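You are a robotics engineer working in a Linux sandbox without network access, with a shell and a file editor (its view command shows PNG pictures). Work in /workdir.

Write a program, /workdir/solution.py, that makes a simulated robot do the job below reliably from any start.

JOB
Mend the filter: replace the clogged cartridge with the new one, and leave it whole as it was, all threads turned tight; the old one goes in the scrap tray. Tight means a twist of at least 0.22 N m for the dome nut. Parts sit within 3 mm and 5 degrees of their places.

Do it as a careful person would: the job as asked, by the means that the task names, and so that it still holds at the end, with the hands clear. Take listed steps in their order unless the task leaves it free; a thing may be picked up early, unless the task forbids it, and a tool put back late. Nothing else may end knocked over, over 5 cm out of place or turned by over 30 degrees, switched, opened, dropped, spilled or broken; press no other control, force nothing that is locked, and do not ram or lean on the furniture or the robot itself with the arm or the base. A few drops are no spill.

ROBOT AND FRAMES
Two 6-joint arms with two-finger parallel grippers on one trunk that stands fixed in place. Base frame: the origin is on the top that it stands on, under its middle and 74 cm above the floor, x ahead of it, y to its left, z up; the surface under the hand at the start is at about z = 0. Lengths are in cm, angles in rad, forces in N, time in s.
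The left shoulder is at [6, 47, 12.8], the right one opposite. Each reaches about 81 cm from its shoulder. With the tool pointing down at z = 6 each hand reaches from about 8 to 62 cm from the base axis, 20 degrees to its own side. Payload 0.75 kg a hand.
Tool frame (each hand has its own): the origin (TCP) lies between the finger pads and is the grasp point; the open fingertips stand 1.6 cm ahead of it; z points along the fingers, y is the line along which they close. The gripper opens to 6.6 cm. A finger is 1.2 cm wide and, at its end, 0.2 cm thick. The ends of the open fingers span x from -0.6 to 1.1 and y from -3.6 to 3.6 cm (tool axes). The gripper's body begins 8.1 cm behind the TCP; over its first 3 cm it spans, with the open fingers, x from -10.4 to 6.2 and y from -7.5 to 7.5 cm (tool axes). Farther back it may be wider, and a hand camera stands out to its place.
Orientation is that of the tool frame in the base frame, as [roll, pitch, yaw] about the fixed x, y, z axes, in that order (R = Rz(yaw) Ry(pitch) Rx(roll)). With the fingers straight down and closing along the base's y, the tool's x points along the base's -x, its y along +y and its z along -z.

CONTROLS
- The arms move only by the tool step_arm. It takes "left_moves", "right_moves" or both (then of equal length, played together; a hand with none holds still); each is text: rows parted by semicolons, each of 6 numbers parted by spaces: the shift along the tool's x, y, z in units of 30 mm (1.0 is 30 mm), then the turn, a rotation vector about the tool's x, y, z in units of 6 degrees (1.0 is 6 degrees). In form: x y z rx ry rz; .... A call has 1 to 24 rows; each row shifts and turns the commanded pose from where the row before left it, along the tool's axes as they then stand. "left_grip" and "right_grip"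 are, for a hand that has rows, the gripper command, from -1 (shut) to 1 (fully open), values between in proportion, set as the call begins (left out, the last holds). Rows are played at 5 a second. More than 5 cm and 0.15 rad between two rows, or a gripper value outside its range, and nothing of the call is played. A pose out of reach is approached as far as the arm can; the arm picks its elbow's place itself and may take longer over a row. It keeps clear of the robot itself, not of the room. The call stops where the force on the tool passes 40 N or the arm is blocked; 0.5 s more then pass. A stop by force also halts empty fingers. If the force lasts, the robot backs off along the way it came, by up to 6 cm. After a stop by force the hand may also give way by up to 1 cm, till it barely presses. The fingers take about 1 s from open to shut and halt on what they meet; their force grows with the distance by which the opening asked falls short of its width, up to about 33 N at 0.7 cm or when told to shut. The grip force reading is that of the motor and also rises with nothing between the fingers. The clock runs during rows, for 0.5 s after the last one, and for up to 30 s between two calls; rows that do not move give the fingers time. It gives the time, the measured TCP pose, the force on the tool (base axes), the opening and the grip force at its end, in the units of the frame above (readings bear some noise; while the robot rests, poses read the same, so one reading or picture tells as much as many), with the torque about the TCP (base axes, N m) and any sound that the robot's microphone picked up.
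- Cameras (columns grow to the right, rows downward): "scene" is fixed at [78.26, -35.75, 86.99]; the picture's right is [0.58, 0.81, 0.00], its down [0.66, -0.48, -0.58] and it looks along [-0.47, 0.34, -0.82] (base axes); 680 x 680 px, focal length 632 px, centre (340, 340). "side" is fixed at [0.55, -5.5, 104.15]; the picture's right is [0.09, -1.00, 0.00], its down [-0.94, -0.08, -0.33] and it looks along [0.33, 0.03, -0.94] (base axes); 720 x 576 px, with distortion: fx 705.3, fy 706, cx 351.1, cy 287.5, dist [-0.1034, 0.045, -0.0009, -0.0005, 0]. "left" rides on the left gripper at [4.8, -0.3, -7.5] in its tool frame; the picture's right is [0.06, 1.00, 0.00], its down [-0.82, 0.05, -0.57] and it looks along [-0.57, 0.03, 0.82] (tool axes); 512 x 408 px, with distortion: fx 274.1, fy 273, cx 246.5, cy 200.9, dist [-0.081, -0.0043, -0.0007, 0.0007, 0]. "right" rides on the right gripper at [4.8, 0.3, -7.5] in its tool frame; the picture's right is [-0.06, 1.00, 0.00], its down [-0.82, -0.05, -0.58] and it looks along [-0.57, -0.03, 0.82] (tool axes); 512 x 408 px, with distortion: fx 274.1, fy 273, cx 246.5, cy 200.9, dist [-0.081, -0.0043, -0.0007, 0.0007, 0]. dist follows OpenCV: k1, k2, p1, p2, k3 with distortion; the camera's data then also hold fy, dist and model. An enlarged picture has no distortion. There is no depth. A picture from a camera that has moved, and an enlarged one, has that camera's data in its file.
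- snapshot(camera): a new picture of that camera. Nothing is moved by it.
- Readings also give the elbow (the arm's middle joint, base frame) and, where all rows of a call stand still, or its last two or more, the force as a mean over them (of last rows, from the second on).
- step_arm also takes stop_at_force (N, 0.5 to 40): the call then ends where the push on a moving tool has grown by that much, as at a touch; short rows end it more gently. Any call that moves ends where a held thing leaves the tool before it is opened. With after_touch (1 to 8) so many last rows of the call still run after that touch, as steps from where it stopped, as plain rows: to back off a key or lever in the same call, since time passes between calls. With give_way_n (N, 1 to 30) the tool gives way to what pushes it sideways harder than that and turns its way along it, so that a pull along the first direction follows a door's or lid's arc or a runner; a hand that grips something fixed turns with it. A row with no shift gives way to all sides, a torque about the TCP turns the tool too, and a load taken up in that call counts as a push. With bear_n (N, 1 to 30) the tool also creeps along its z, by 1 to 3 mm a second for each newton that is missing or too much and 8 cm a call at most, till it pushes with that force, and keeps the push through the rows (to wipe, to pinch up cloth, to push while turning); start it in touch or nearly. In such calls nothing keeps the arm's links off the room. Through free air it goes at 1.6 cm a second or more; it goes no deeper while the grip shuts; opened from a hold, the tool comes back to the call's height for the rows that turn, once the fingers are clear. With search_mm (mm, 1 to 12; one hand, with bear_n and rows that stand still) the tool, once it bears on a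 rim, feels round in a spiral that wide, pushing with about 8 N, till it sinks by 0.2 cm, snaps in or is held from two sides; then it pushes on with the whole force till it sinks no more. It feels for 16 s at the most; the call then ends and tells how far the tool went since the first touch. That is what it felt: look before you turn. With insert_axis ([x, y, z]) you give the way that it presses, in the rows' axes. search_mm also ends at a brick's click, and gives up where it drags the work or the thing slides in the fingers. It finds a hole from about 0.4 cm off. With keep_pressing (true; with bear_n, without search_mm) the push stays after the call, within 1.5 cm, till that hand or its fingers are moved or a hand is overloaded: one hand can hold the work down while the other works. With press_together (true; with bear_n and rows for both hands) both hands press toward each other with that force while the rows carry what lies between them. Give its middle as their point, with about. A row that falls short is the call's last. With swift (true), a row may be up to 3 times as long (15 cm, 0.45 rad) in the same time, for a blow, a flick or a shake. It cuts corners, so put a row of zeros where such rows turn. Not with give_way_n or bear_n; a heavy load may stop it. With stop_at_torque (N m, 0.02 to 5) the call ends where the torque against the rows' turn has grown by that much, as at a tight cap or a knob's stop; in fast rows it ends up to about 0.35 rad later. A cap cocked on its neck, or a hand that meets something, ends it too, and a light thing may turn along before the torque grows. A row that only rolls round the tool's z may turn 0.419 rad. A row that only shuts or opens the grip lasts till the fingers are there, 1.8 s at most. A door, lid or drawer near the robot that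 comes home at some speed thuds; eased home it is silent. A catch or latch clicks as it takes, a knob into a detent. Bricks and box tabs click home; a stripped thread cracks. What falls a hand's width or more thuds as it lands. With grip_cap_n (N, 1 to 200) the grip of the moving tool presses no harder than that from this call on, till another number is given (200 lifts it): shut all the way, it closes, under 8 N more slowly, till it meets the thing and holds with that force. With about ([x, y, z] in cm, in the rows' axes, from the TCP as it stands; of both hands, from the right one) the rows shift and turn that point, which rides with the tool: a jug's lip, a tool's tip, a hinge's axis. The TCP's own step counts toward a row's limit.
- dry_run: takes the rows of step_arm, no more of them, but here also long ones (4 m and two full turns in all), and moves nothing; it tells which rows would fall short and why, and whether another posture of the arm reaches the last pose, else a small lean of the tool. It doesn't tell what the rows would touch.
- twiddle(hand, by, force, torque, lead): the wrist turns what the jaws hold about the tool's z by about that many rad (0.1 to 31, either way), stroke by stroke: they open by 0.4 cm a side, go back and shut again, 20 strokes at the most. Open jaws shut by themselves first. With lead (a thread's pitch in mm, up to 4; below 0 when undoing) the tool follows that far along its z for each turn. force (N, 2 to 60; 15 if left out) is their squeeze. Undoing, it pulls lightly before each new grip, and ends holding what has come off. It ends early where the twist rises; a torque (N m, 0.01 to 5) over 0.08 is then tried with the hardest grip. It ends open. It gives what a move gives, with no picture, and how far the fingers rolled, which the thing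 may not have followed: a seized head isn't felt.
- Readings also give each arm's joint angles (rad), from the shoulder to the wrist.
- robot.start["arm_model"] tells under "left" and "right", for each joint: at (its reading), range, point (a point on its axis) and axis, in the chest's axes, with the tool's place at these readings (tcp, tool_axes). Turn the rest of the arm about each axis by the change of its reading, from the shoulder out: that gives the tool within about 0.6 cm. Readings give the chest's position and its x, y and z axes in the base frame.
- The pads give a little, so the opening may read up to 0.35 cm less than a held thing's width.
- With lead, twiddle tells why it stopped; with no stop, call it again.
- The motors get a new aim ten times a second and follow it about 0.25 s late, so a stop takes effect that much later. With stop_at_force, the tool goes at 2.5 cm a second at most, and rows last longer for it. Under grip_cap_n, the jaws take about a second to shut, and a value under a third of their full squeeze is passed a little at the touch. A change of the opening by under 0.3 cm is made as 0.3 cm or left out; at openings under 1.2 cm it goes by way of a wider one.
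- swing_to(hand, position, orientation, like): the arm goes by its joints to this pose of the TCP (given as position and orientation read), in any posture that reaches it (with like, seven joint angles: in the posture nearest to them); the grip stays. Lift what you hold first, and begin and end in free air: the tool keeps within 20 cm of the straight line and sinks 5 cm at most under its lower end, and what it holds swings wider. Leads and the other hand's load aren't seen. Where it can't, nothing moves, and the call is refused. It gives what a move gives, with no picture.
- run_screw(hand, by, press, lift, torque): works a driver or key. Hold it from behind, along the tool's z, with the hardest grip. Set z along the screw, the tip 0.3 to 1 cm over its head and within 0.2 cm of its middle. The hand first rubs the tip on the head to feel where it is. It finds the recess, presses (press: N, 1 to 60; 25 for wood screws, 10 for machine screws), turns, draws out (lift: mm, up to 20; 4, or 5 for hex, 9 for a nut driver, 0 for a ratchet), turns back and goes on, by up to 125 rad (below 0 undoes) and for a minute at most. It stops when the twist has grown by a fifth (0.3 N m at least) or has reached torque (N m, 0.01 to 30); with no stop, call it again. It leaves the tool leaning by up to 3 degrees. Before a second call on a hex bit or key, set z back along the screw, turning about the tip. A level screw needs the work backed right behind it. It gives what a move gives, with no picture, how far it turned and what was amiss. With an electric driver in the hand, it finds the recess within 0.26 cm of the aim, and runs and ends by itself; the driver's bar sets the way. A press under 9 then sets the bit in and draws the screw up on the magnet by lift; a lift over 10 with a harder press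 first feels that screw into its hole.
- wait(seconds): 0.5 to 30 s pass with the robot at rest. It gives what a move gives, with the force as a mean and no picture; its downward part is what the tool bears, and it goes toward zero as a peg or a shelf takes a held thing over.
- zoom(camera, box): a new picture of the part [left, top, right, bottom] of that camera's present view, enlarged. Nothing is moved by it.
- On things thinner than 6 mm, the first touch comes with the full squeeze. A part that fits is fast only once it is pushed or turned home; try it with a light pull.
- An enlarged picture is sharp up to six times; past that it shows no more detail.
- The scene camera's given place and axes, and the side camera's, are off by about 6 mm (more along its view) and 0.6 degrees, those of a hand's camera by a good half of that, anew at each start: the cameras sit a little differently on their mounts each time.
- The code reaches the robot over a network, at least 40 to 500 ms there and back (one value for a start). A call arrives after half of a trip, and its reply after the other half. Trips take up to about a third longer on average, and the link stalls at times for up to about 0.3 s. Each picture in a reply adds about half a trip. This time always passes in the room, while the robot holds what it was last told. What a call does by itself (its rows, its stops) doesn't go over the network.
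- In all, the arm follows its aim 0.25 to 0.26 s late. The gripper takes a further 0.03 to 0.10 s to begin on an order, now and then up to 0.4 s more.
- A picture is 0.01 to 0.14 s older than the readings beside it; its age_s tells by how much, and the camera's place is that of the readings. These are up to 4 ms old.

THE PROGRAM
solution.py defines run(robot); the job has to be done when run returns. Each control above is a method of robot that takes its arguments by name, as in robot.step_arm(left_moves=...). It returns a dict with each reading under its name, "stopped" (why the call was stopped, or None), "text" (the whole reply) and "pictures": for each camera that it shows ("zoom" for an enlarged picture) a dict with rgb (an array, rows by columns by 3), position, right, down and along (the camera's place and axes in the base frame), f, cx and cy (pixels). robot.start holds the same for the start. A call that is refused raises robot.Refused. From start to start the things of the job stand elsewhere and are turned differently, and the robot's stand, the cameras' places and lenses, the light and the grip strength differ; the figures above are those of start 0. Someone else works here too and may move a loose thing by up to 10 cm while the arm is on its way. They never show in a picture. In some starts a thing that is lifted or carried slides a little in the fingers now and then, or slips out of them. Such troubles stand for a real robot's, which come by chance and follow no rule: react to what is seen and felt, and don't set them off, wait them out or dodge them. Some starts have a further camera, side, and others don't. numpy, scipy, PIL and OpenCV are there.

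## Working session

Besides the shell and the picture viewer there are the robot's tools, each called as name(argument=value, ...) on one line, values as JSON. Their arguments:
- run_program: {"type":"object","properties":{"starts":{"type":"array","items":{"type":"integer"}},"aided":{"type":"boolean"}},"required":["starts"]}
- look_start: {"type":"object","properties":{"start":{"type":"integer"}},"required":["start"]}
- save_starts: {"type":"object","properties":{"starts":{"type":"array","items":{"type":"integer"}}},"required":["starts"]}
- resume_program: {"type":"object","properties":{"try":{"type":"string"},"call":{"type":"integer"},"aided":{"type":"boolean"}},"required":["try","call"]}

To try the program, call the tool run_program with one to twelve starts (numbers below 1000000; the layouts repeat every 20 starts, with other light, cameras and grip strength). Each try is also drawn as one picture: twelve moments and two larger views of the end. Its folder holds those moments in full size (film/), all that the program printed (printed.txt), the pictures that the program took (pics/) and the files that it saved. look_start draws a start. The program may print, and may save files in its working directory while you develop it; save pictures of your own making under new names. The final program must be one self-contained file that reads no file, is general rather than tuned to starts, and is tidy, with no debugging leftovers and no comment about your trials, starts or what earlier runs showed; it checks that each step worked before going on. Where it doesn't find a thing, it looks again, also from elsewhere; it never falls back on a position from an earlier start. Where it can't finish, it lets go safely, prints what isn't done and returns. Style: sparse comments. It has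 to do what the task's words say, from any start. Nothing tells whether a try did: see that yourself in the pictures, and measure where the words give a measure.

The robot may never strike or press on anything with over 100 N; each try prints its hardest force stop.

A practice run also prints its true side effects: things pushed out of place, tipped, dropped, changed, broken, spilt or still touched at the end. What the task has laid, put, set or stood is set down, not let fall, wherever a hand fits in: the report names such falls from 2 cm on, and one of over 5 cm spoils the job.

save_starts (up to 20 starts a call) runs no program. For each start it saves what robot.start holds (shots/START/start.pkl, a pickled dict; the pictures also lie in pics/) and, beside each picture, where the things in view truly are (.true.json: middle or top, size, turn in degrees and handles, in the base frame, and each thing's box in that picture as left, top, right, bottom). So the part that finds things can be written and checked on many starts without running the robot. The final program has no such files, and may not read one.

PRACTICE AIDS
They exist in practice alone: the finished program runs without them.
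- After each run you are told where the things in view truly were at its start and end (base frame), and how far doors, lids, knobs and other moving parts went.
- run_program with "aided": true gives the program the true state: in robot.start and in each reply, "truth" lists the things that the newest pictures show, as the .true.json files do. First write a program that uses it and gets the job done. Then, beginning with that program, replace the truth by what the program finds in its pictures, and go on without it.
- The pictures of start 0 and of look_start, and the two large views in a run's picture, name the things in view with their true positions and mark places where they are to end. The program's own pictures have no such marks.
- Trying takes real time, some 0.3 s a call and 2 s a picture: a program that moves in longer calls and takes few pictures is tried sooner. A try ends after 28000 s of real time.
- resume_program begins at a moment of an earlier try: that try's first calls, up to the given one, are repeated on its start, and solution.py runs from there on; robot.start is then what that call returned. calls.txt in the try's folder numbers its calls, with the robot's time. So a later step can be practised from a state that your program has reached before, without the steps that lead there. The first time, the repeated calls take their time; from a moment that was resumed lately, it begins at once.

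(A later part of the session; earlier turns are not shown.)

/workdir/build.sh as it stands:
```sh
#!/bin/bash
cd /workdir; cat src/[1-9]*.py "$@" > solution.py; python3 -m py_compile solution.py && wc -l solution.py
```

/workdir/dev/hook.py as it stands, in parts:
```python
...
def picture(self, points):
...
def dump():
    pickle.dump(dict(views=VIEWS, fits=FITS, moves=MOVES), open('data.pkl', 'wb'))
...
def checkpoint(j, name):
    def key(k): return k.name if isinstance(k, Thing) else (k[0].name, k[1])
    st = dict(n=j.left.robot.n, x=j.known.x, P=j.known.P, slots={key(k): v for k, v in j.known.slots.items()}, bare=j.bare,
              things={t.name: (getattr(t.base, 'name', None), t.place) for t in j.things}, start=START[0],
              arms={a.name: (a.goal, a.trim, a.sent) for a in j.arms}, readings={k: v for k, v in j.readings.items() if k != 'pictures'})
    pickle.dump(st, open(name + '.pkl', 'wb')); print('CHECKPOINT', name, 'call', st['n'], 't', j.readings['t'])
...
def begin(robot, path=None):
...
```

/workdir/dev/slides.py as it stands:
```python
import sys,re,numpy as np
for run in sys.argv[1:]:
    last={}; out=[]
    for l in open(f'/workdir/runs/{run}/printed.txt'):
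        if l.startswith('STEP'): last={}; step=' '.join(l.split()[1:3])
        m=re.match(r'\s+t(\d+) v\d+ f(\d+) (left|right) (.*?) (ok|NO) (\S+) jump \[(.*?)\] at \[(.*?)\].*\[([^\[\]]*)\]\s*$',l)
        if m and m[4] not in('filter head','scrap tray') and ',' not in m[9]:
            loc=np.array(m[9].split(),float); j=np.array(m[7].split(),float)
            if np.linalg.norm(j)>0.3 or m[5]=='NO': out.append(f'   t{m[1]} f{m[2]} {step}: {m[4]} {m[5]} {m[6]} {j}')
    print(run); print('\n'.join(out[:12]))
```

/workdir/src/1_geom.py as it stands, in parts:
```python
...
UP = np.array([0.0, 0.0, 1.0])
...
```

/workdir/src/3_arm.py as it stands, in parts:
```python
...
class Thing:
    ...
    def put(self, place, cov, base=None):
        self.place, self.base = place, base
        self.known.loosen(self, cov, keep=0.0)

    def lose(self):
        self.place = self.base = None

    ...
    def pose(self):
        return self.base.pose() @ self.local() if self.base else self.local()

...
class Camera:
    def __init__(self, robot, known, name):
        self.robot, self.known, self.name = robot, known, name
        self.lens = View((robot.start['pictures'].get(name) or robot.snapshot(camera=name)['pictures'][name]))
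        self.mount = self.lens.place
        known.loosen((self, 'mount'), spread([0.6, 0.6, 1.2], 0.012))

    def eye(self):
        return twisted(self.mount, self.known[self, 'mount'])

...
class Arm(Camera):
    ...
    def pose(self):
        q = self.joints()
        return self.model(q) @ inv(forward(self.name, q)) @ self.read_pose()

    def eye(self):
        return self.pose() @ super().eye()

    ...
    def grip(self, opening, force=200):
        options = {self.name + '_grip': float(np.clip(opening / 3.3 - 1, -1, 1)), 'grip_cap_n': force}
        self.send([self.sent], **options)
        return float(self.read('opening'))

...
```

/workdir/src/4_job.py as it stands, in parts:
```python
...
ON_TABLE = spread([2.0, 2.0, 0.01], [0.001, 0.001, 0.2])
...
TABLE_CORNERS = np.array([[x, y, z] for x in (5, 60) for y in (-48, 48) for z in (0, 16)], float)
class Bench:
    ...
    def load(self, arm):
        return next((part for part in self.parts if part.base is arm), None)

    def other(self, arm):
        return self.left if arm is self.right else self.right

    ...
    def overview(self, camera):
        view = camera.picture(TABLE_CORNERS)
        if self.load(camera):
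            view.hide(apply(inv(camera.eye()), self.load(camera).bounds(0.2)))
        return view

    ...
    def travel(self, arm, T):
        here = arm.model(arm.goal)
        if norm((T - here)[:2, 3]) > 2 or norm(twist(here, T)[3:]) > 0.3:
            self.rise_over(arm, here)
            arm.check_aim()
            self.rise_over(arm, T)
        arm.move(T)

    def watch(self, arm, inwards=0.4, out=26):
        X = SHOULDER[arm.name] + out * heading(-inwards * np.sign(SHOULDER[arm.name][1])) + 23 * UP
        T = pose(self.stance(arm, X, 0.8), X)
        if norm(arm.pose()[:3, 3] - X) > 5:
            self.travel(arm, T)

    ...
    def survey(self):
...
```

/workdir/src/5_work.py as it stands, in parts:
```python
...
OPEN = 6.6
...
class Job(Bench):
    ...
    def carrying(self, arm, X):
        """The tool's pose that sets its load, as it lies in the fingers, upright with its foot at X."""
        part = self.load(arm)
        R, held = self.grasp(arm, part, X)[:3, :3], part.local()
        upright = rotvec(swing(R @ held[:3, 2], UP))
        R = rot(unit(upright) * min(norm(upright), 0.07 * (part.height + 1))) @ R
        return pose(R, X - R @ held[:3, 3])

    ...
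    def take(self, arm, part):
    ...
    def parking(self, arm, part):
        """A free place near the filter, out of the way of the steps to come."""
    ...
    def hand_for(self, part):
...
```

run_program(starts=[200,201,202,203,204,205,206,207,208,209])

```text
start 200: the program ran to its end; ended at 934 s after 498 calls; force stops 0; side effects: none; picture: runs/029_start200/film.png
truly, at the start (base frame, cm): filter head middle [36.6, -4.2, 8.0], turned -110.0 degrees; new cartridge middle [33.8, 13.0, 4.0], turned -73.0 degrees; pressure disc middle [36.6, -4.2, 13.4], turned -110.0 degrees; filter dome middle [36.6, -4.2, 9.4], turned -110.0 degrees; dome nut middle [36.6, -4.2, 15.4], turned -110.0 degrees; clogged cartridge middle [36.6, -4.2, 8.8], turned -110.0 degrees; scrap top [37.0, -33.3, 0.4], turned -116.0 degrees; scrap tray middle [37.0, -33.3, 1.8], turned -116.0 degrees; filter leaflet middle [58.0, 17.3, 13.3], turned -93.0 degrees
truly, at the end (base frame, cm): filter head middle [36.6, -4.2, 8.0], turned -110.0 degrees; new cartridge middle [36.7, -4.2, 8.8], turned -82.0 degrees; pressure disc middle [36.6, -4.1, 13.4], turned -128.0 degrees; filter dome middle [36.6, -4.2, 9.4], turned -83.0 degrees; dome nut middle [36.6, -4.2, 15.4], turned 4.0 degrees; clogged cartridge middle [37.5, -32.9, 4.4], turned -141.0 degrees; scrap top [37.0, -33.3, 0.4], turned -116.0 degrees; scrap tray middle [37.0, -33.3, 1.8], turned -116.0 degrees; filter leaflet middle [58.0, 17.3, 13.3], turned -93.0 degrees
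The filter is mended.

start 201: the program ran to its end; ended at 781 s after 434 calls; force stops 0; side effects: none; picture: runs/029_start201/film.png
truly, at the start (base frame, cm): filter head middle [31.5, -1.8, 8.0], turned -94.0 degrees; new cartridge middle [27.0, 18.9, 4.0], turned -121.0 degrees; pressure disc middle [31.5, -1.8, 13.4], turned -94.0 degrees; filter dome middle [31.5, -1.8, 9.4], turned -94.0 degrees; dome nut middle [31.5, -1.8, 15.4], turned -94.0 degrees; clogged cartridge middle [31.5, -1.8, 8.8], turned -94.0 degrees; scrap top [30.9, -21.3, 0.4], turned -91.0 degrees; scrap tray middle [30.9, -21.3, 1.8], turned -91.0 degrees; filter leaflet middle [54.0, 30.7, 13.3], turned -91.0 degrees
truly, at the end (base frame, cm): filter head middle [31.5, -1.8, 8.0], turned -94.0 degrees; new cartridge middle [31.6, -1.8, 8.8], turned -131.0 degrees; pressure disc middle [31.4, -1.9, 13.4], turned -93.0 degrees; filter dome middle [31.6, -1.8, 9.4], turned -94.0 degrees; dome nut middle [31.5, -1.8, 15.4], turned 8.0 degrees; clogged cartridge middle [30.9, -21.0, 4.4], turned -108.0 degrees; scrap top [30.9, -21.3, 0.4], turned -91.0 degrees; filter leaflet middle [54.0, 30.7, 13.3], turned -91.0 degrees; scrap tray middle [30.9, -21.3, 1.8], turned -91.0 degrees
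The filter is mended.

start 202: the program ran to its end; ended at 774 s after 421 calls; force stops 0; side effects: none; picture: runs/029_start202/film.png
truly, at the start (base frame, cm): filter head middle [29.3, 1.9, 8.0], turned -89.0 degrees; new cartridge middle [26.6, 25.5, 4.0], turned -94.0 degrees; pressure disc middle [29.3, 1.9, 13.4], turned -89.0 degrees; filter dome middle [29.3, 1.9, 9.4], turned -89.0 degrees; dome nut middle [29.3, 1.9, 15.4], turned -89.0 degrees; clogged cartridge middle [29.3, 1.9, 8.8], turned -89.0 degrees; scrap top [29.6, -16.9, 0.4], turned -83.0 degrees; scrap tray middle [29.6, -16.9, 1.8], turned -83.0 degrees; filter leaflet middle [51.1, 30.9, 13.3], turned -84.0 degrees
truly, at the end (base frame, cm): filter head middle [29.4, 2.0, 8.0], turned -88.0 degrees; new cartridge middle [29.4, 1.9, 8.8], turned -111.0 degrees; pressure disc middle [29.4, 1.9, 13.4], turned -88.0 degrees; filter dome middle [29.4, 2.0, 9.4], turned -88.0 degrees; dome nut middle [29.4, 2.0, 15.4], turned 8.0 degrees; clogged cartridge middle [29.8, -16.6, 4.4], turned -101.0 degrees; scrap top [29.6, -16.9, 0.4], turned -83.0 degrees; filter leaflet middle [51.1, 30.9, 13.3], turned -84.0 degrees; scrap tray middle [29.6, -16.9, 1.8], turned -83.0 degrees
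The filter is mended.

start 203: the program ran to its end; ended at 894 s after 480 calls; force stops 0; side effects: none; picture: runs/029_start203/film.png
truly, at the start (base frame, cm): filter head middle [34.6, 0.0, 8.0], turned -96.0 degrees; new cartridge middle [33.5, 20.9, 4.0], turned -96.0 degrees; pressure disc middle [34.6, 0.0, 13.4], turned -96.0 degrees; filter dome middle [34.6, 0.0, 9.4], turned -96.0 degrees; dome nut middle [34.6, 0.0, 15.4], turned -96.0 degrees; clogged cartridge middle [34.6, 0.0, 8.8], turned -96.0 degrees; scrap top [39.0, -21.4, 0.4], turned -100.0 degrees; scrap tray middle [39.0, -21.4, 1.8], turned -100.0 degrees; filter leaflet middle [52.2, 33.5, 13.3], turned -97.0 degrees
truly, at the end (base frame, cm): filter head middle [34.6, 0.0, 8.0], turned -96.0 degrees; new cartridge middle [34.7, 0.0, 8.8], turned -112.0 degrees; pressure disc middle [34.6, 0.0, 13.4], turned -98.0 degrees; filter dome middle [34.6, 0.0, 9.4], turned -98.0 degrees; dome nut middle [34.6, 0.0, 15.4], turned 5.0 degrees; clogged cartridge middle [39.3, -21.2, 4.4], turned -117.0 degrees; scrap top [39.0, -21.4, 0.4], turned -100.0 degrees; filter leaflet middle [52.2, 33.5, 13.3], turned -97.0 degrees; scrap tray middle [39.0, -21.4, 1.8], turned -100.0 degrees
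truly, parts that move: brown mailer left inner wall turns from 90 (shut) to 0 (open) degrees: 0 at the start, 0 to 0 on the way, 0 at the end
The filter is mended.

start 204: the program ran to its end; ended at 956 s after 689 calls; force stops 0; side effects: none; picture: runs/029_start204/film.png
truly, at the start (base frame, cm): filter head middle [36.7, 3.1, 8.0], turned -76.0 degrees; new cartridge middle [32.9, 20.2, 4.0], turned -99.0 degrees; pressure disc middle [36.7, 3.1, 13.4], turned -76.0 degrees; filter dome middle [36.7, 3.1, 9.4], turned -76.0 degrees; dome nut middle [36.7, 3.1, 15.4], turned -76.0 degrees; clogged cartridge middle [36.7, 3.1, 8.8], turned -76.0 degrees; scrap top [31.9, -23.0, 0.4], turned -93.0 degrees; scrap tray middle [31.9, -23.0, 1.8], turned -93.0 degrees; filter leaflet middle [59.6, 29.0, 13.3], turned -92.0 degrees
truly, at the end (base frame, cm): filter head middle [37.0, 3.5, 8.0], turned -73.0 degrees; new cartridge middle [37.0, 3.4, 8.8], turned -110.0 degrees; pressure disc middle [36.9, 3.4, 13.4], turned -74.0 degrees; filter dome middle [27.7, -8.4, 2.8], turned -31.0 degrees; dome nut middle [22.4, 13.7, 0.8], turned 34.0 degrees; clogged cartridge middle [32.0, -22.9, 4.4], turned -87.0 degrees; scrap top [31.9, -23.0, 0.4], turned -93.0 degrees; scrap tray middle [31.9, -23.0, 1.8], turned -93.0 degrees; filter leaflet middle [59.6, 29.0, 13.3], turned -92.0 degrees
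Setback: the dome has shifted in the fingers.
Setback: the right arm was stopped: stopped in row 9 (right hand): the held thing left the tool; the commanded pose is now the measured one.
Setback: the dome is nowhere to be seen.
Setback: the dome is nowhere to be seen.
Setback: the dome is nowhere to be seen.
Setback: the dome is nowhere to be seen.
Setback: the dome is nowhere to be seen.
Setback: the dome is nowhere to be seen.
Given up: too many setbacks with the dome. Not done: fit the dome, fit the dome nut, tighten the dome nut.

start 205: the program ran to its end; ended at 785 s after 424 calls; force stops 0; side effects: none; picture: runs/029_start205/film.png
truly, at the start (base frame, cm): filter head middle [22.0, 1.5, 8.0], turned -110.0 degrees; new cartridge middle [17.0, 18.6, 4.0], turned -73.0 degrees; pressure disc middle [22.0, 1.5, 13.4], turned -110.0 degrees; filter dome middle [22.0, 1.5, 9.4], turned -110.0 degrees; dome nut middle [22.0, 1.5, 15.4], turned -110.0 degrees; clogged cartridge middle [22.0, 1.5, 8.8], turned -110.0 degrees; scrap top [16.3, -25.4, 0.4], turned -107.0 degrees; filter leaflet middle [43.8, 30.3, 13.3], turned -93.0 degrees; scrap tray middle [16.3, -25.4, 1.8], turned -107.0 degrees
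truly, at the end (base frame, cm): filter head middle [22.0, 1.5, 8.0], turned -110.0 degrees; new cartridge middle [22.0, 1.4, 8.8], turned -74.0 degrees; pressure disc middle [22.0, 1.5, 13.4], turned -110.0 degrees; filter dome middle [22.0, 1.5, 9.4], turned -111.0 degrees; dome nut middle [22.0, 1.5, 15.4], turned -14.0 degrees; clogged cartridge middle [16.1, -26.1, 4.4], turned -118.0 degrees; scrap top [16.3, -25.4, 0.4], turned -107.0 degrees; filter leaflet middle [43.8, 30.3, 13.3], turned -93.0 degrees; scrap tray middle [16.3, -25.4, 1.8], turned -107.0 degrees
truly, parts that move: brown mailer left inner wall turns from 90 (shut) to 0 (open) degrees: 0 at the start, 0 to 0 on the way, 0 at the end
The filter is mended.

start 206: the program ran to its end; ended at 818 s after 463 calls; force stops 0; side effects: none; picture: runs/029_start206/film.png
truly, at the start (base frame, cm): filter head middle [35.3, 1.0, 8.0], turned -86.0 degrees; new cartridge middle [31.6, 15.5, 4.0], turned -90.0 degrees; pressure disc middle [35.3, 1.0, 13.4], turned -86.0 degrees; filter dome middle [35.3, 1.0, 9.4], turned -86.0 degrees; dome nut middle [35.3, 1.0, 15.4], turned -86.0 degrees; clogged cartridge middle [35.3, 1.0, 8.8], turned -86.0 degrees; scrap top [35.5, -30.8, 0.4], turned -98.0 degrees; scrap tray middle [35.5, -30.8, 1.8], turned -98.0 degrees; filter leaflet middle [58.8, 23.0, 13.3], turned -90.0 degrees
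truly, at the end (base frame, cm): filter head middle [35.3, 1.0, 8.0], turned -86.0 degrees; new cartridge middle [35.3, 1.0, 8.8], turned -91.0 degrees; pressure disc middle [35.3, 1.1, 13.4], turned -80.0 degrees; filter dome middle [35.3, 1.1, 9.4], turned -88.0 degrees; dome nut middle [35.3, 1.0, 15.4], turned 11.0 degrees; clogged cartridge middle [35.6, -30.5, 4.4], turned -116.0 degrees; scrap top [35.5, -30.8, 0.4], turned -98.0 degrees; scrap tray middle [35.5, -30.8, 1.8], turned -98.0 degrees; filter leaflet middle [58.8, 23.0, 13.3], turned -90.0 degrees
The filter is mended.

start 207: the program ran to its end; ended at 843 s after 459 calls; force stops 0; side effects: none; picture: runs/029_start207/film.png
truly, at the start (base frame, cm): filter head middle [37.7, 5.6, 8.0], turned -69.0 degrees; new cartridge middle [32.5, 23.4, 4.0], turned -68.0 degrees; pressure disc middle [37.7, 5.6, 13.4], turned -69.0 degrees; filter dome middle [37.7, 5.6, 9.4], turned -69.0 degrees; dome nut middle [37.7, 5.6, 15.4], turned -69.0 degrees; clogged cartridge middle [37.7, 5.6, 8.8], turned -69.0 degrees; scrap top [31.1, -22.6, 0.4], turned -82.0 degrees; scrap tray middle [31.1, -22.6, 1.8], turned -82.0 degrees; filter leaflet middle [58.5, 30.6, 13.3], turned -89.0 degrees
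truly, at the end (base frame, cm): filter head middle [37.7, 5.6, 8.0], turned -69.0 degrees; new cartridge middle [37.8, 5.5, 8.8], turned -78.0 degrees; pressure disc middle [37.8, 5.6, 13.4], turned -69.0 degrees; filter dome middle [37.7, 5.6, 9.4], turned -69.0 degrees; dome nut middle [37.7, 5.6, 15.4], turned 17.0 degrees; clogged cartridge middle [31.4, -22.3, 4.4], turned -83.0 degrees; scrap top [31.1, -22.6, 0.4], turned -82.0 degrees; scrap tray middle [31.1, -22.6, 1.8], turned -82.0 degrees; filter leaflet middle [58.5, 30.6, 13.3], turned -89.0 degrees
The filter is mended.

start 208: the program ran to its end; ended at 944 s after 438 calls; force stops 0; side effects: none; picture: runs/029_start208/film.png
truly, at the start (base frame, cm): filter head middle [25.5, 2.0, 8.0], turned -98.0 degrees; new cartridge middle [20.7, 24.9, 4.0], turned -112.0 degrees; pressure disc middle [25.5, 2.0, 13.4], turned -98.0 degrees; filter dome middle [25.5, 2.0, 9.4], turned -98.0 degrees; dome nut middle [25.5, 2.0, 15.4], turned -98.0 degrees; clogged cartridge middle [25.5, 2.0, 8.8], turned -98.0 degrees; scrap top [30.4, -20.8, 0.4], turned -119.0 degrees; scrap tray middle [30.4, -20.8, 1.8], turned -119.0 degrees; filter leaflet middle [43.8, 37.4, 13.3], turned -84.0 degrees
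truly, at the end (base frame, cm): filter head middle [25.5, 2.0, 8.0], turned -98.0 degrees; new cartridge middle [25.5, 2.0, 8.8], turned -122.0 degrees; pressure disc middle [25.6, 2.1, 13.4], turned -102.0 degrees; filter dome middle [25.5, 2.1, 9.4], turned -98.0 degrees; dome nut middle [25.5, 2.0, 15.4], turned -1.0 degrees; clogged cartridge middle [30.4, -21.0, 4.4], turned -119.0 degrees; scrap top [30.4, -20.8, 0.4], turned -119.0 degrees; filter leaflet middle [43.8, 37.4, 13.3], turned -84.0 degrees; scrap tray middle [30.4, -20.8, 1.8], turned -119.0 degrees
The filter is mended.

start 209: the program ran to its end; ended at 793 s after 445 calls; force stops 0; side effects: none; picture: runs/029_start209/film.png
truly, at the start (base frame, cm): filter head middle [31.4, 5.7, 8.0], turned -77.0 degrees; new cartridge middle [26.8, 22.8, 4.0], turned -101.0 degrees; pressure disc middle [31.4, 5.7, 13.4], turned -77.0 degrees; filter dome middle [31.4, 5.7, 9.4], turned -77.0 degrees; dome nut middle [31.4, 5.7, 15.4], turned -77.0 degrees; clogged cartridge middle [31.4, 5.7, 8.8], turned -77.0 degrees; scrap top [30.0, -25.6, 0.4], turned -106.0 degrees; scrap tray middle [30.0, -25.6, 1.8], turned -106.0 degrees; filter leaflet middle [52.9, 31.8, 13.3], turned -86.0 degrees
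truly, at the end (base frame, cm): filter head middle [31.4, 5.7, 8.0], turned -77.0 degrees; new cartridge middle [31.4, 5.7, 8.8], turned -111.0 degrees; pressure disc middle [31.4, 5.7, 13.4], turned -76.0 degrees; filter dome middle [31.3, 5.7, 9.4], turned -78.0 degrees; dome nut middle [31.4, 5.7, 15.4], turned 24.0 degrees; clogged cartridge middle [30.0, -25.3, 4.4], turned -100.0 degrees; scrap top [30.0, -25.6, 0.4], turned -106.0 degrees; scrap tray middle [30.0, -25.6, 1.8], turned -106.0 degrees; filter leaflet middle [52.9, 31.8, 13.3], turned -86.0 degrees
truly, parts that move: brown mailer left inner wall turns from 90 (shut) to 0 (open) degrees: 0 at the start, 0 to 0 on the way, 0 at the end
The filter is mended.
```

```bash
cd /workdir; cp -r src old/src_d; ls runs/029_start204 runs/029_start204/film; ls runs/029_start204/pics | grep png | wc -l; grep -n "left the tool" runs/029_start204/calls.txt | cut -c1-200; awk 'NR>=285 && NR<=380' runs/029_start204/calls.txt | cut -c1-110
```

```text
runs/029_start204:
calls.txt
film
film.png
pics
printed.txt
solution.py

runs/029_start204/film:
00_0s.png
01_41s.png
02_76s.png
03_120s.png
04_168s.png
05_242s.png
06_306s.png
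07_424s.png
08_588s.png
09_728s.png
10_854s.png
11_956s.png
350
285 521.0 s step_arm
286 521.9 s step_arm
287 522.0 s zoom
288 528.3 s step_arm
289 530.7 s step_arm
290 530.9 s zoom
291 532.0 s zoom
292 534.9 s step_arm
293 537.9 s step_arm
294 538.1 s zoom
295 542.5 s step_arm
296 542.6 s zoom
297 548.4 s step_arm
298 552.4 s step_arm
299 554.9 s step_arm
300 555.0 s zoom
301 558.1 s step_arm
302 560.5 s step_arm
303 561.6 s step_arm
304 564.9 s step_arm
305 565.8 s step_arm
306 565.9 s zoom
307 568.0 s step_arm
308 568.1 s zoom
309 570.6 s step_arm
310 570.7 s zoom
311 575.3 s step_arm
312 576.5 s step_arm
313 576.6 s zoom
314 578.7 s step_arm
315 580.8 s step_arm
316 581.6 s step_arm
317 581.8 s zoom
318 585.6 s step_arm
319 588.5 s step_arm
320 589.3 s step_arm
321 591.0 s step_arm
322 595.9 s step_arm
323 596.0 s zoom
324 596.3 s zoom
325 597.0 s zoom
326 597.6 s zoom
327 598.0 s zoom
328 598.3 s zoom
329 598.9 s zoom
330 599.5 s zoom
331 601.7 s step_arm
332 601.8 s zoom
333 602.1 s zoom
334 602.3 s zoom
335 604.9 s step_arm
336 605.1 s zoom
337 605.3 s zoom
338 605.6 s zoom
339 608.1 s step_arm
340 608.3 s zoom
341 608.6 s zoom
342 608.9 s zoom
343 609.5 s zoom
344 613.5 s step_arm
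345 615.1 s step_arm
346 615.3 s zoom
347 615.5 s zoom
348 617.7 s step_arm
349 617.9 s zoom
350 618.1 s zoom
351 618.4 s zoom
352 621.0 s step_arm
353 621.1 s zoom
354 621.3 s zoom
355 621.5 s zoom
356 622.0 s zoom
357 625.9 s step_arm
358 628.3 s step_arm
359 628.4 s zoom
360 628.7 s zoom
361 631.3 s step_arm
362 631.4 s zoom
363 631.7 s zoom
364 634.3 s step_arm
365 634.5 s zoom
366 634.7 s zoom
367 635.0 s zoom
368 635.6 s zoom
369 640.0 s step_arm
370 642.4 s step_arm
371 642.5 s zoom
372 642.7 s zoom
373 645.3 s step_arm
374 645.5 s zoom
375 645.7 s zoom
376 646.1 s zoom
377 649.2 s step_arm
378 649.3 s zoom
379 649.6 s zoom
380 649.8 s zoom
```

View /workdir/runs/029_start204/film.png

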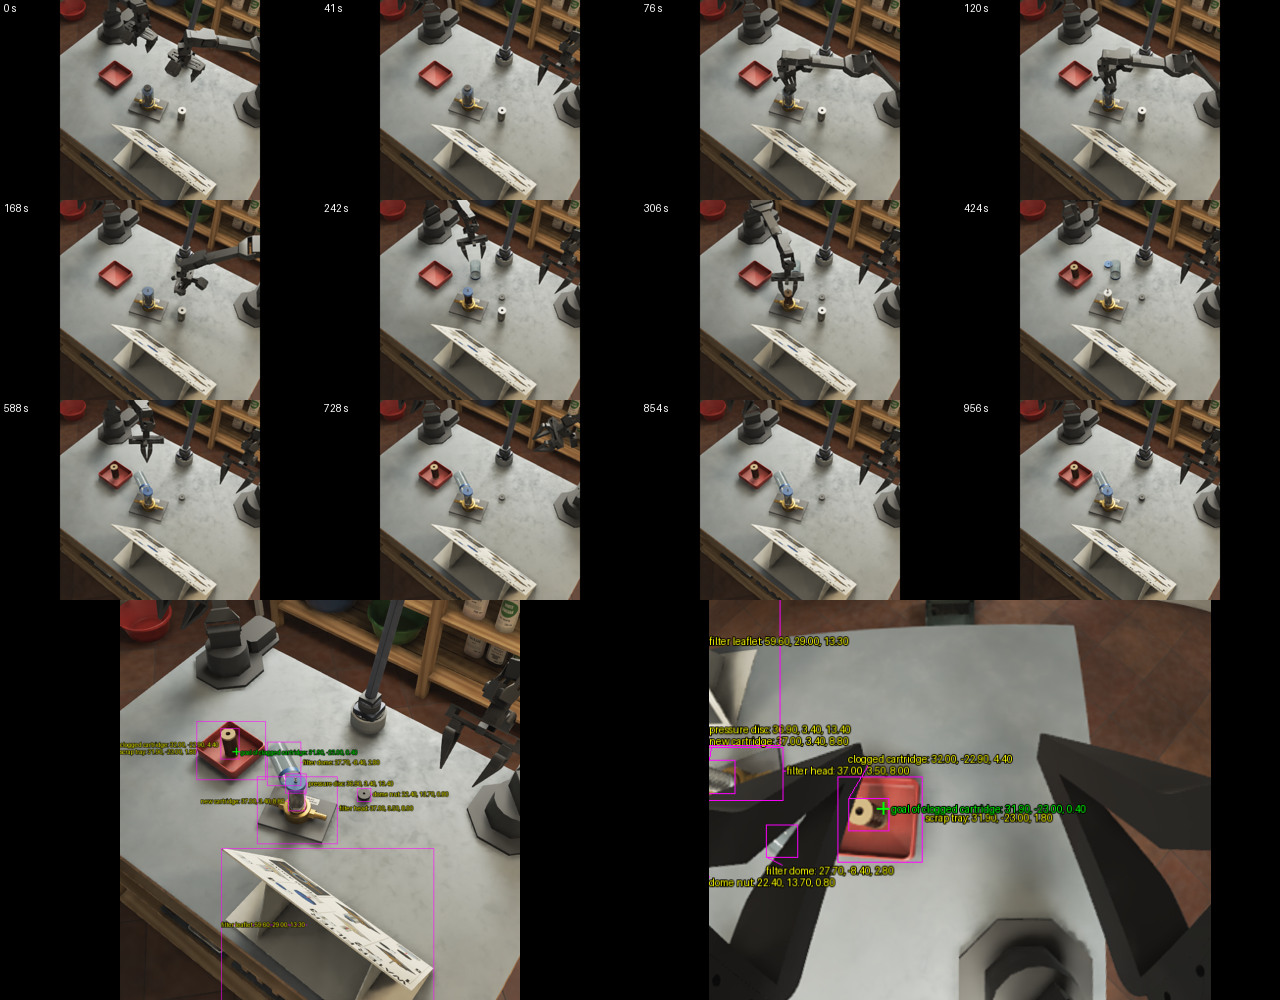

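```bash
cd /workdir && cat > dev/pics.py <<'E'
"""pics.py OUT RUN call0 call1 [cols width]: montage of a run's own pictures between two calls"""
import sys, glob, cv2, numpy as np, json
out, run, a, b = sys.argv[1], sys.argv[2], int(sys.argv[3]), int(sys.argv[4])
cols, w = (int(v) for v in (sys.argv[5:7] or (5, 320)))
calls = [l.split() for l in open(f'runs/{run}/calls.txt') if l.split()[-1] in ('zoom', 'snapshot')]
files = sorted(f for f in glob.glob(f'runs/{run}/pics/*.png') if 'zoom' in f)
tiles = []
for c, f in zip(calls, files):
    if a <= int(c[0]) <= b:
        im = cv2.resize(cv2.imread(f), (w, int(w * 0.8)), interpolation=cv2.INTER_AREA)
        cv2.putText(im, f'{c[0]} t{c[1]}', (3, 18), 0, 0.6, (0, 255, 255), 2); tiles.append(im)
tiles += [tiles[0] * 0] * (-len(tiles) % cols)
cv2.imwrite(f'my/{out}.png', np.vstack([np.hstack(tiles[i:i + cols]) for i in range(0, len(tiles), cols)]))
print(len(calls), len(files))
E
ls runs/029_start204/pics | head -12; python3 dev/pics.py a29 029_start204 275 323 5 310
```

```text
000_left.json
000_left.png
000_right.json
000_right.png
000_scene.json
000_scene.png
000_side.json
000_side.png
009_zoom.json
009_zoom.png
010_zoom.json
010_zoom.png
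346 346
```

View /workdir/my/a29.png

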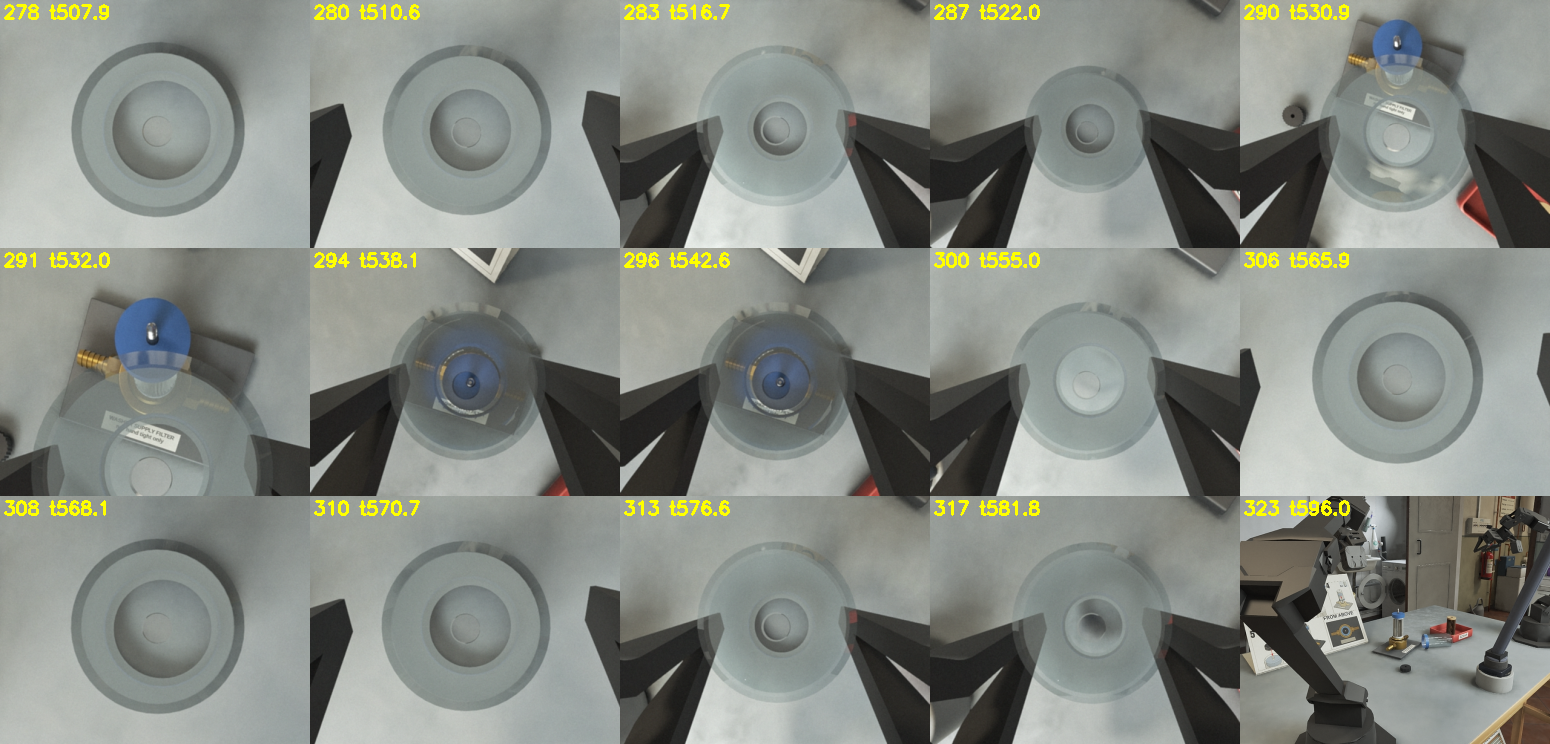

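```bash
cd /workdir && python3 dev/slides.py $(cd runs; ls -d 023_* 024_*) | grep -v " NO " | cut -c1-150 | head -50; grep -B6 -A6 "left the tool" runs/024_start92/printed.txt | cut -c1-200; python3 - <<'E'
import pickle
st=pickle.load(open('runs/027_start76/foot.pkl','rb'))['start']
for s in ('left','right'):
    m=st['arm_model'][s]
    print(s, [j['range'] for j in (m['joints'] if 'joints' in m else m.values()) if isinstance(j,dict)])
E
```

```text
023_start41
   t238 f22 park dome: dome ok 0.73/185 [ 0.3   0.31 -1.05]
023_start62

023_start64
023_start66
   t160 f17 park dome: dome nut ok 0.88/94 [0.39 0.32 0.13]
023_start68

023_start69

023_start71
023_start73

023_start75
023_start76
   t500 f68 fit pressure: pressure disc ok 1.00/108 [ 0.27  0.2  -0.53]
023_start78
   t671 f88 fit dome: dome ok 0.88/61 [ 0.12 -0.27  0.18]
   t691 f89 fit dome: dome ok 0.88/205 [-0.05  0.26 -0.18]
023_start79
   t266 f29 park pressure: pressure disc ok 1.00/104 [0.11 0.28 0.07]
   t534 f81 fit dome: dome ok 1.00/73 [ 0.14 -0.33  0.24]
   t542 f82 fit dome: dome ok 0.89/197 [-0.1   0.32 -0.27]
024_start101
024_start41

024_start76
   t595 f86 fit dome: dome ok 0.91/236 [0.16 0.12 0.3 ]
   t669 f100 fit dome: dome ok 0.93/239 [0.16 0.1  0.3 ]
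   t740 f114 fit dome: dome ok 0.93/236 [0.18 0.09 0.3 ]
024_start78
   t373 f36 scrap clogged: clogged cartridge ok 1.00/134 [-0.02 -0.01 -0.5 ]
024_start80
   t258 f23 park dome: dome ok 0.96/427 [-0.04 -0.08 -0.47]
024_start83
   t158 f16 park dome: dome nut ok 0.99/110 [0.   0.21 0.35]
   t226 f24 park dome: dome ok 0.82/319 [ 0.04  0.01 -0.94]
024_start85

024_start87
024_start90
   t508 f80 fit dome: dome ok 0.89/210 [ 0.23 -0.22 -0.03]
024_start92
   t157 f16 park dome: dome nut ok 0.95/103 [0.09 0.16 0.75]
024_start94

024_start97
   t506 f74 fit dome: dome ok 0.95/377 [-0.02 -0.01 -0.62]
  STROKE True 8 to 2.85 count 15.02 before ([15.1, 16.6], 102.0) M -0.06 op 3.31
  t670 v101 f101 left filter head ok 0.86/333 jump [-0.05  0.04  0.01] at [38.42  2.6   7.89] tilt 0.1 true [38.4, 2.6, 8.0] 0 -100.0 
  settle left [38.41  2.6  16.76] calls 0 err [ 0.04 -0.14  0.05] deg [-0.1  0.4 -2. ] F [ 10. -14.   5.]
  STROKE True 8 to 2.85 count 14.93 before ([15.0, 16.5], 139.0) M -0.02 op 3.33
  t682 v102 f102 left filter head ok 0.83/326 jump [-0.04  0.04  0.  ] at [38.42  2.6   7.89] tilt 0.1 true [38.4, 2.6, 8.0] 0 -100.0 
  settle left [38.41  2.6  16.67] calls 1 err [0.08 0.03 0.15] deg [-0.  -0.1 -0.3] F [-12.  17.  -7.]
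  STOPPED stopped in row 1 (left hand): the held thing left the tool; the commanded pose is now the measured one | t: 687.4 left_position: [38.3, 2.53, 16.53] left_orientation: [3.129, -0.004, -1.276]
  t689 v103 f103 left filter head ok 0.85/328 jump [ 0.02 -0.01  0.01] at [38.42  2.6   7.89] tilt 0.1 true [38.4, 2.6, 8.0] 0 -100.0 
  settle left [38.41  2.6  16.67] calls 3 err [ 0.03 -0.03  0.14] deg [-0.   0.1  0. ] F [-4.  4. -3.]
  STROKE True 8 to 2.85 count 14.84 before ([14.9, 16.4], 173.0) M -0.01 op 3.27
  t708 v104 f104 left filter head ok 0.87/335 jump [0.01 0.01 0.01] at [38.42  2.6   7.89] tilt 0.1 true [38.4, 2.6, 8.0] 0 -100.0 
  settle left [38.41  2.6  16.64] calls 1 err [0.14 0.02 0.  ] deg [ 0.1 -0.2 -0.1] F [-8. 10. -5.]
  STROKE True 8 to 2.85 count 14.75 before ([14.9, 16.4], -140.0) M -0.05 op 3.29
left []
right []
```

```bash
cd /workdir && python3 - <<'E'
import pickle
st=pickle.load(open('runs/027_start76/foot.pkl','rb'))['start']
print(str(st['arm_model']['right'])[:1500])
E
python3 dev/pics.py a29 029_start204 323 352 5 310
```

```text
{'at': [1.0472, 0.22305, 0.0, 1.06587, 0.0014, 1.8696, 1.04161], 'range': [[-3.05433, 3.05433], [-1.81514, 1.22173], [0.0, 0.0], [0.03491, 3.10669], [-3.05433, 3.05433], [-1.8326, 2.19911], [-3.05433, 3.05433]], 'point': [[6.0, -47.0, -4.8], [6.0, -47.0, 0.0], [6.0, -47.0, 0.0], [12.22, -36.22, 27.94], [21.82, -19.59, 33.51], [26.63, -11.27, 36.29], [26.53, -11.41, 25.82]], 'axis': [[0.0, 0.0, 1.0], [-0.8661, 0.4999, 0.0], [0.0, 0.0, 0.0], [-0.8661, 0.4999, 0.0], [0.4802, 0.8318, 0.2783], [-0.8662, 0.4996, 0.0013], [-0.0095, -0.0138, -0.9999]], 'slides': [False, False, False, False, False, False, False], 'tcp': [26.44, -11.55, 16.32], 'tool_axes': [[-0.9999, -0.0052, 0.0087], [-0.0053, 0.9999, -0.0138], [-0.0087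, -0.0138, -0.9999]]}
346 346
```

View /workdir/my/a29.png

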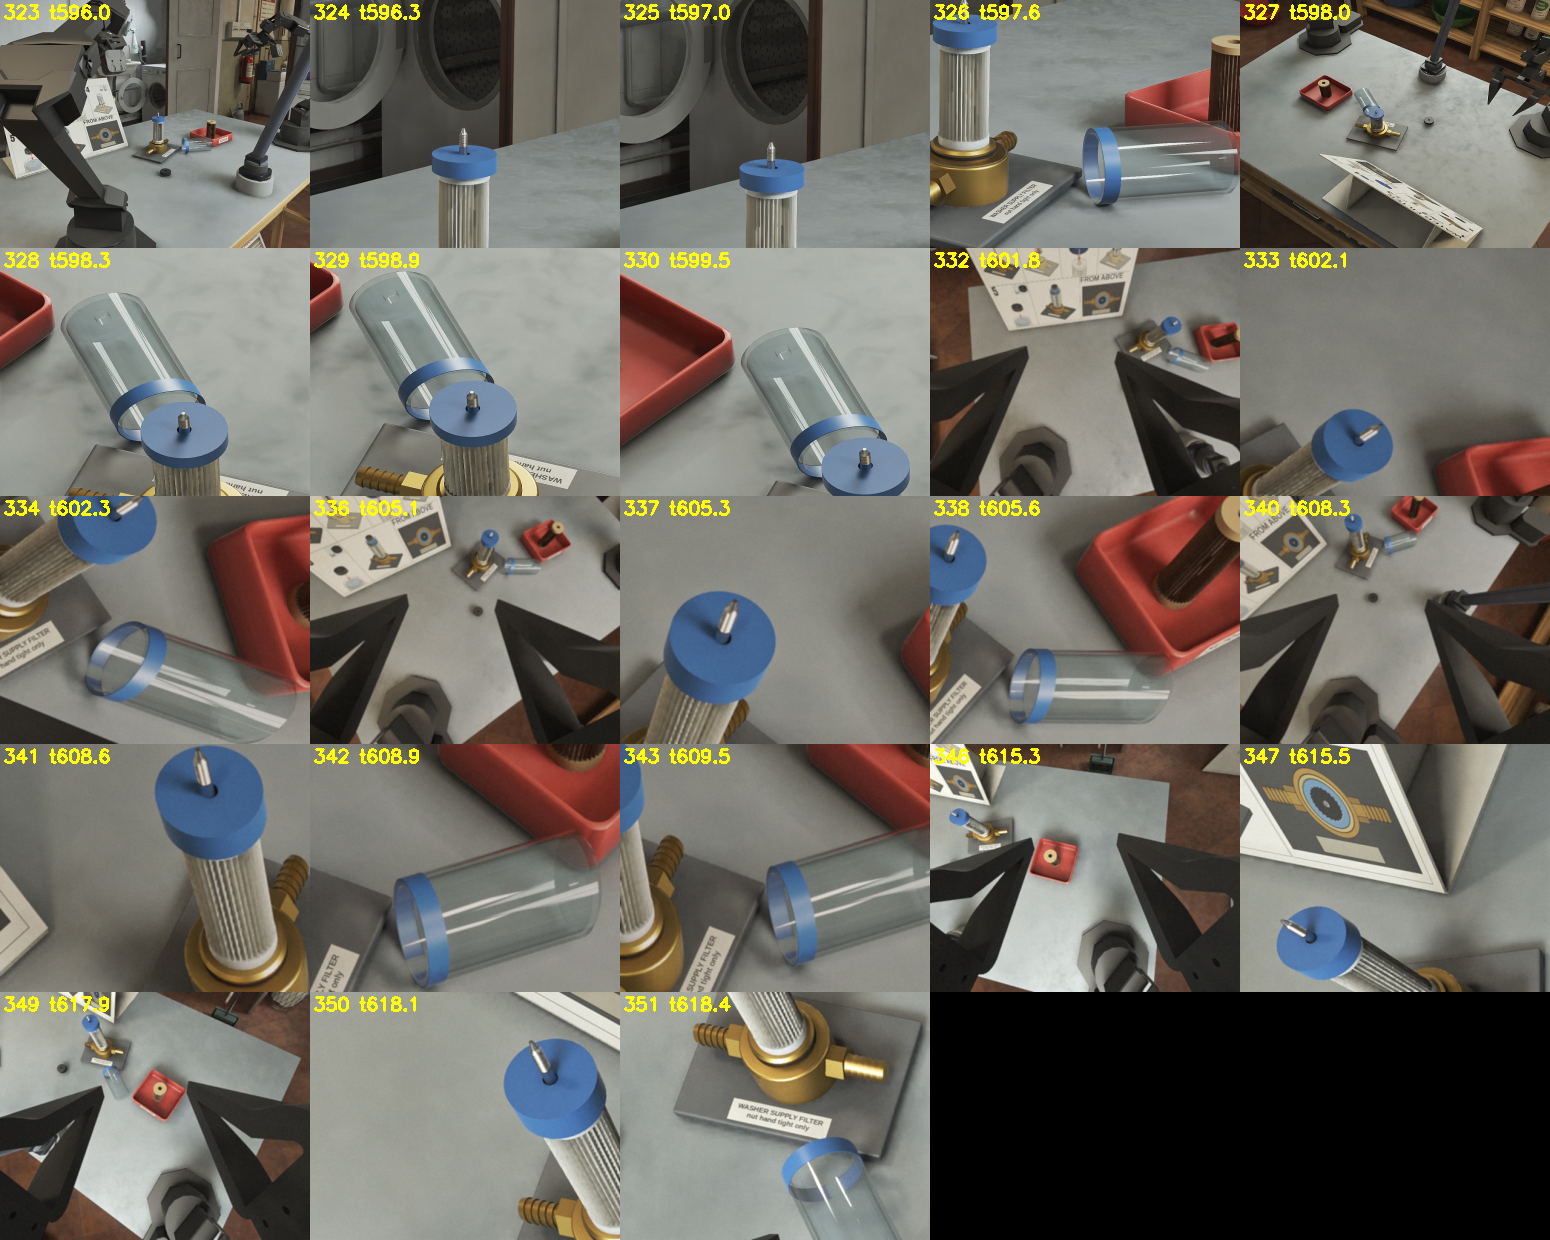

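```bash
cd /workdir && cat > dev/x2.py <<'E'
def run(robot):
    j = begin(robot); rng = np.random.default_rng(int(robot.start['left_position'][0] * 100))
    try:
        j.survey()
        for part in (j.nut, j.dome, j.disc, j.old, j.new):
            try:
                arm = j.hand_for(part); j.watch(j.other(arm)); j.take(arm, part)
                X = j.parking(arm, part)
                j.travel(arm, j.carrying(arm, X + rng.uniform(8, 18) * UP))
                arm.grip(OPEN); part.put(pose(p=X), ON_TABLE)
                j.watch(arm)
                j.fixed[-1].picture(TABLE_CORNERS)
                t = TRUTH.get({'dome': 'filter dome'}.get(part.name, part.name)); print('DROPPED', part.name, X, t)
                if t: part.put(pose(p=np.r_[t['centre'][:2], 0]), ON_TABLE)
            except Setback as why:
                print('Setback', why); arm.grip(OPEN); j.watch(arm)
        for part in j.parts: part.lose()
        for arm in j.arms: j.watch(arm)
        checkpoint(j, 'dropped')
        del VIEWS[:]; del FITS[:]
        def shots(cam):
            j.overview(cam); VIEWS[-1]['what'] = 'all'; T = dict(TRUTH)
            for part in j.parts:
                t = T.get({'dome': 'filter dome'}.get(part.name, part.name))
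                if t:
                    r = max(part.radius, part.height / 2) + 2.5
                    cam.picture(np.array(t['centre']) + np.r_[np.eye(3), -np.eye(3)] * r); VIEWS[-1]['what'] = part.name
        for cam in j.fixed: shots(cam)
        for arm in j.arms:
            for inwards, out in ((0.95, 26), (0.95, 38)):
                j.watch(arm, inwards, out); shots(arm)
            j.watch(arm)
    finally:
        dump(); print(' ' * 2400)
E
./build.sh dev/hook.py dev/x2.py
```

```text
1402 solution.py
```

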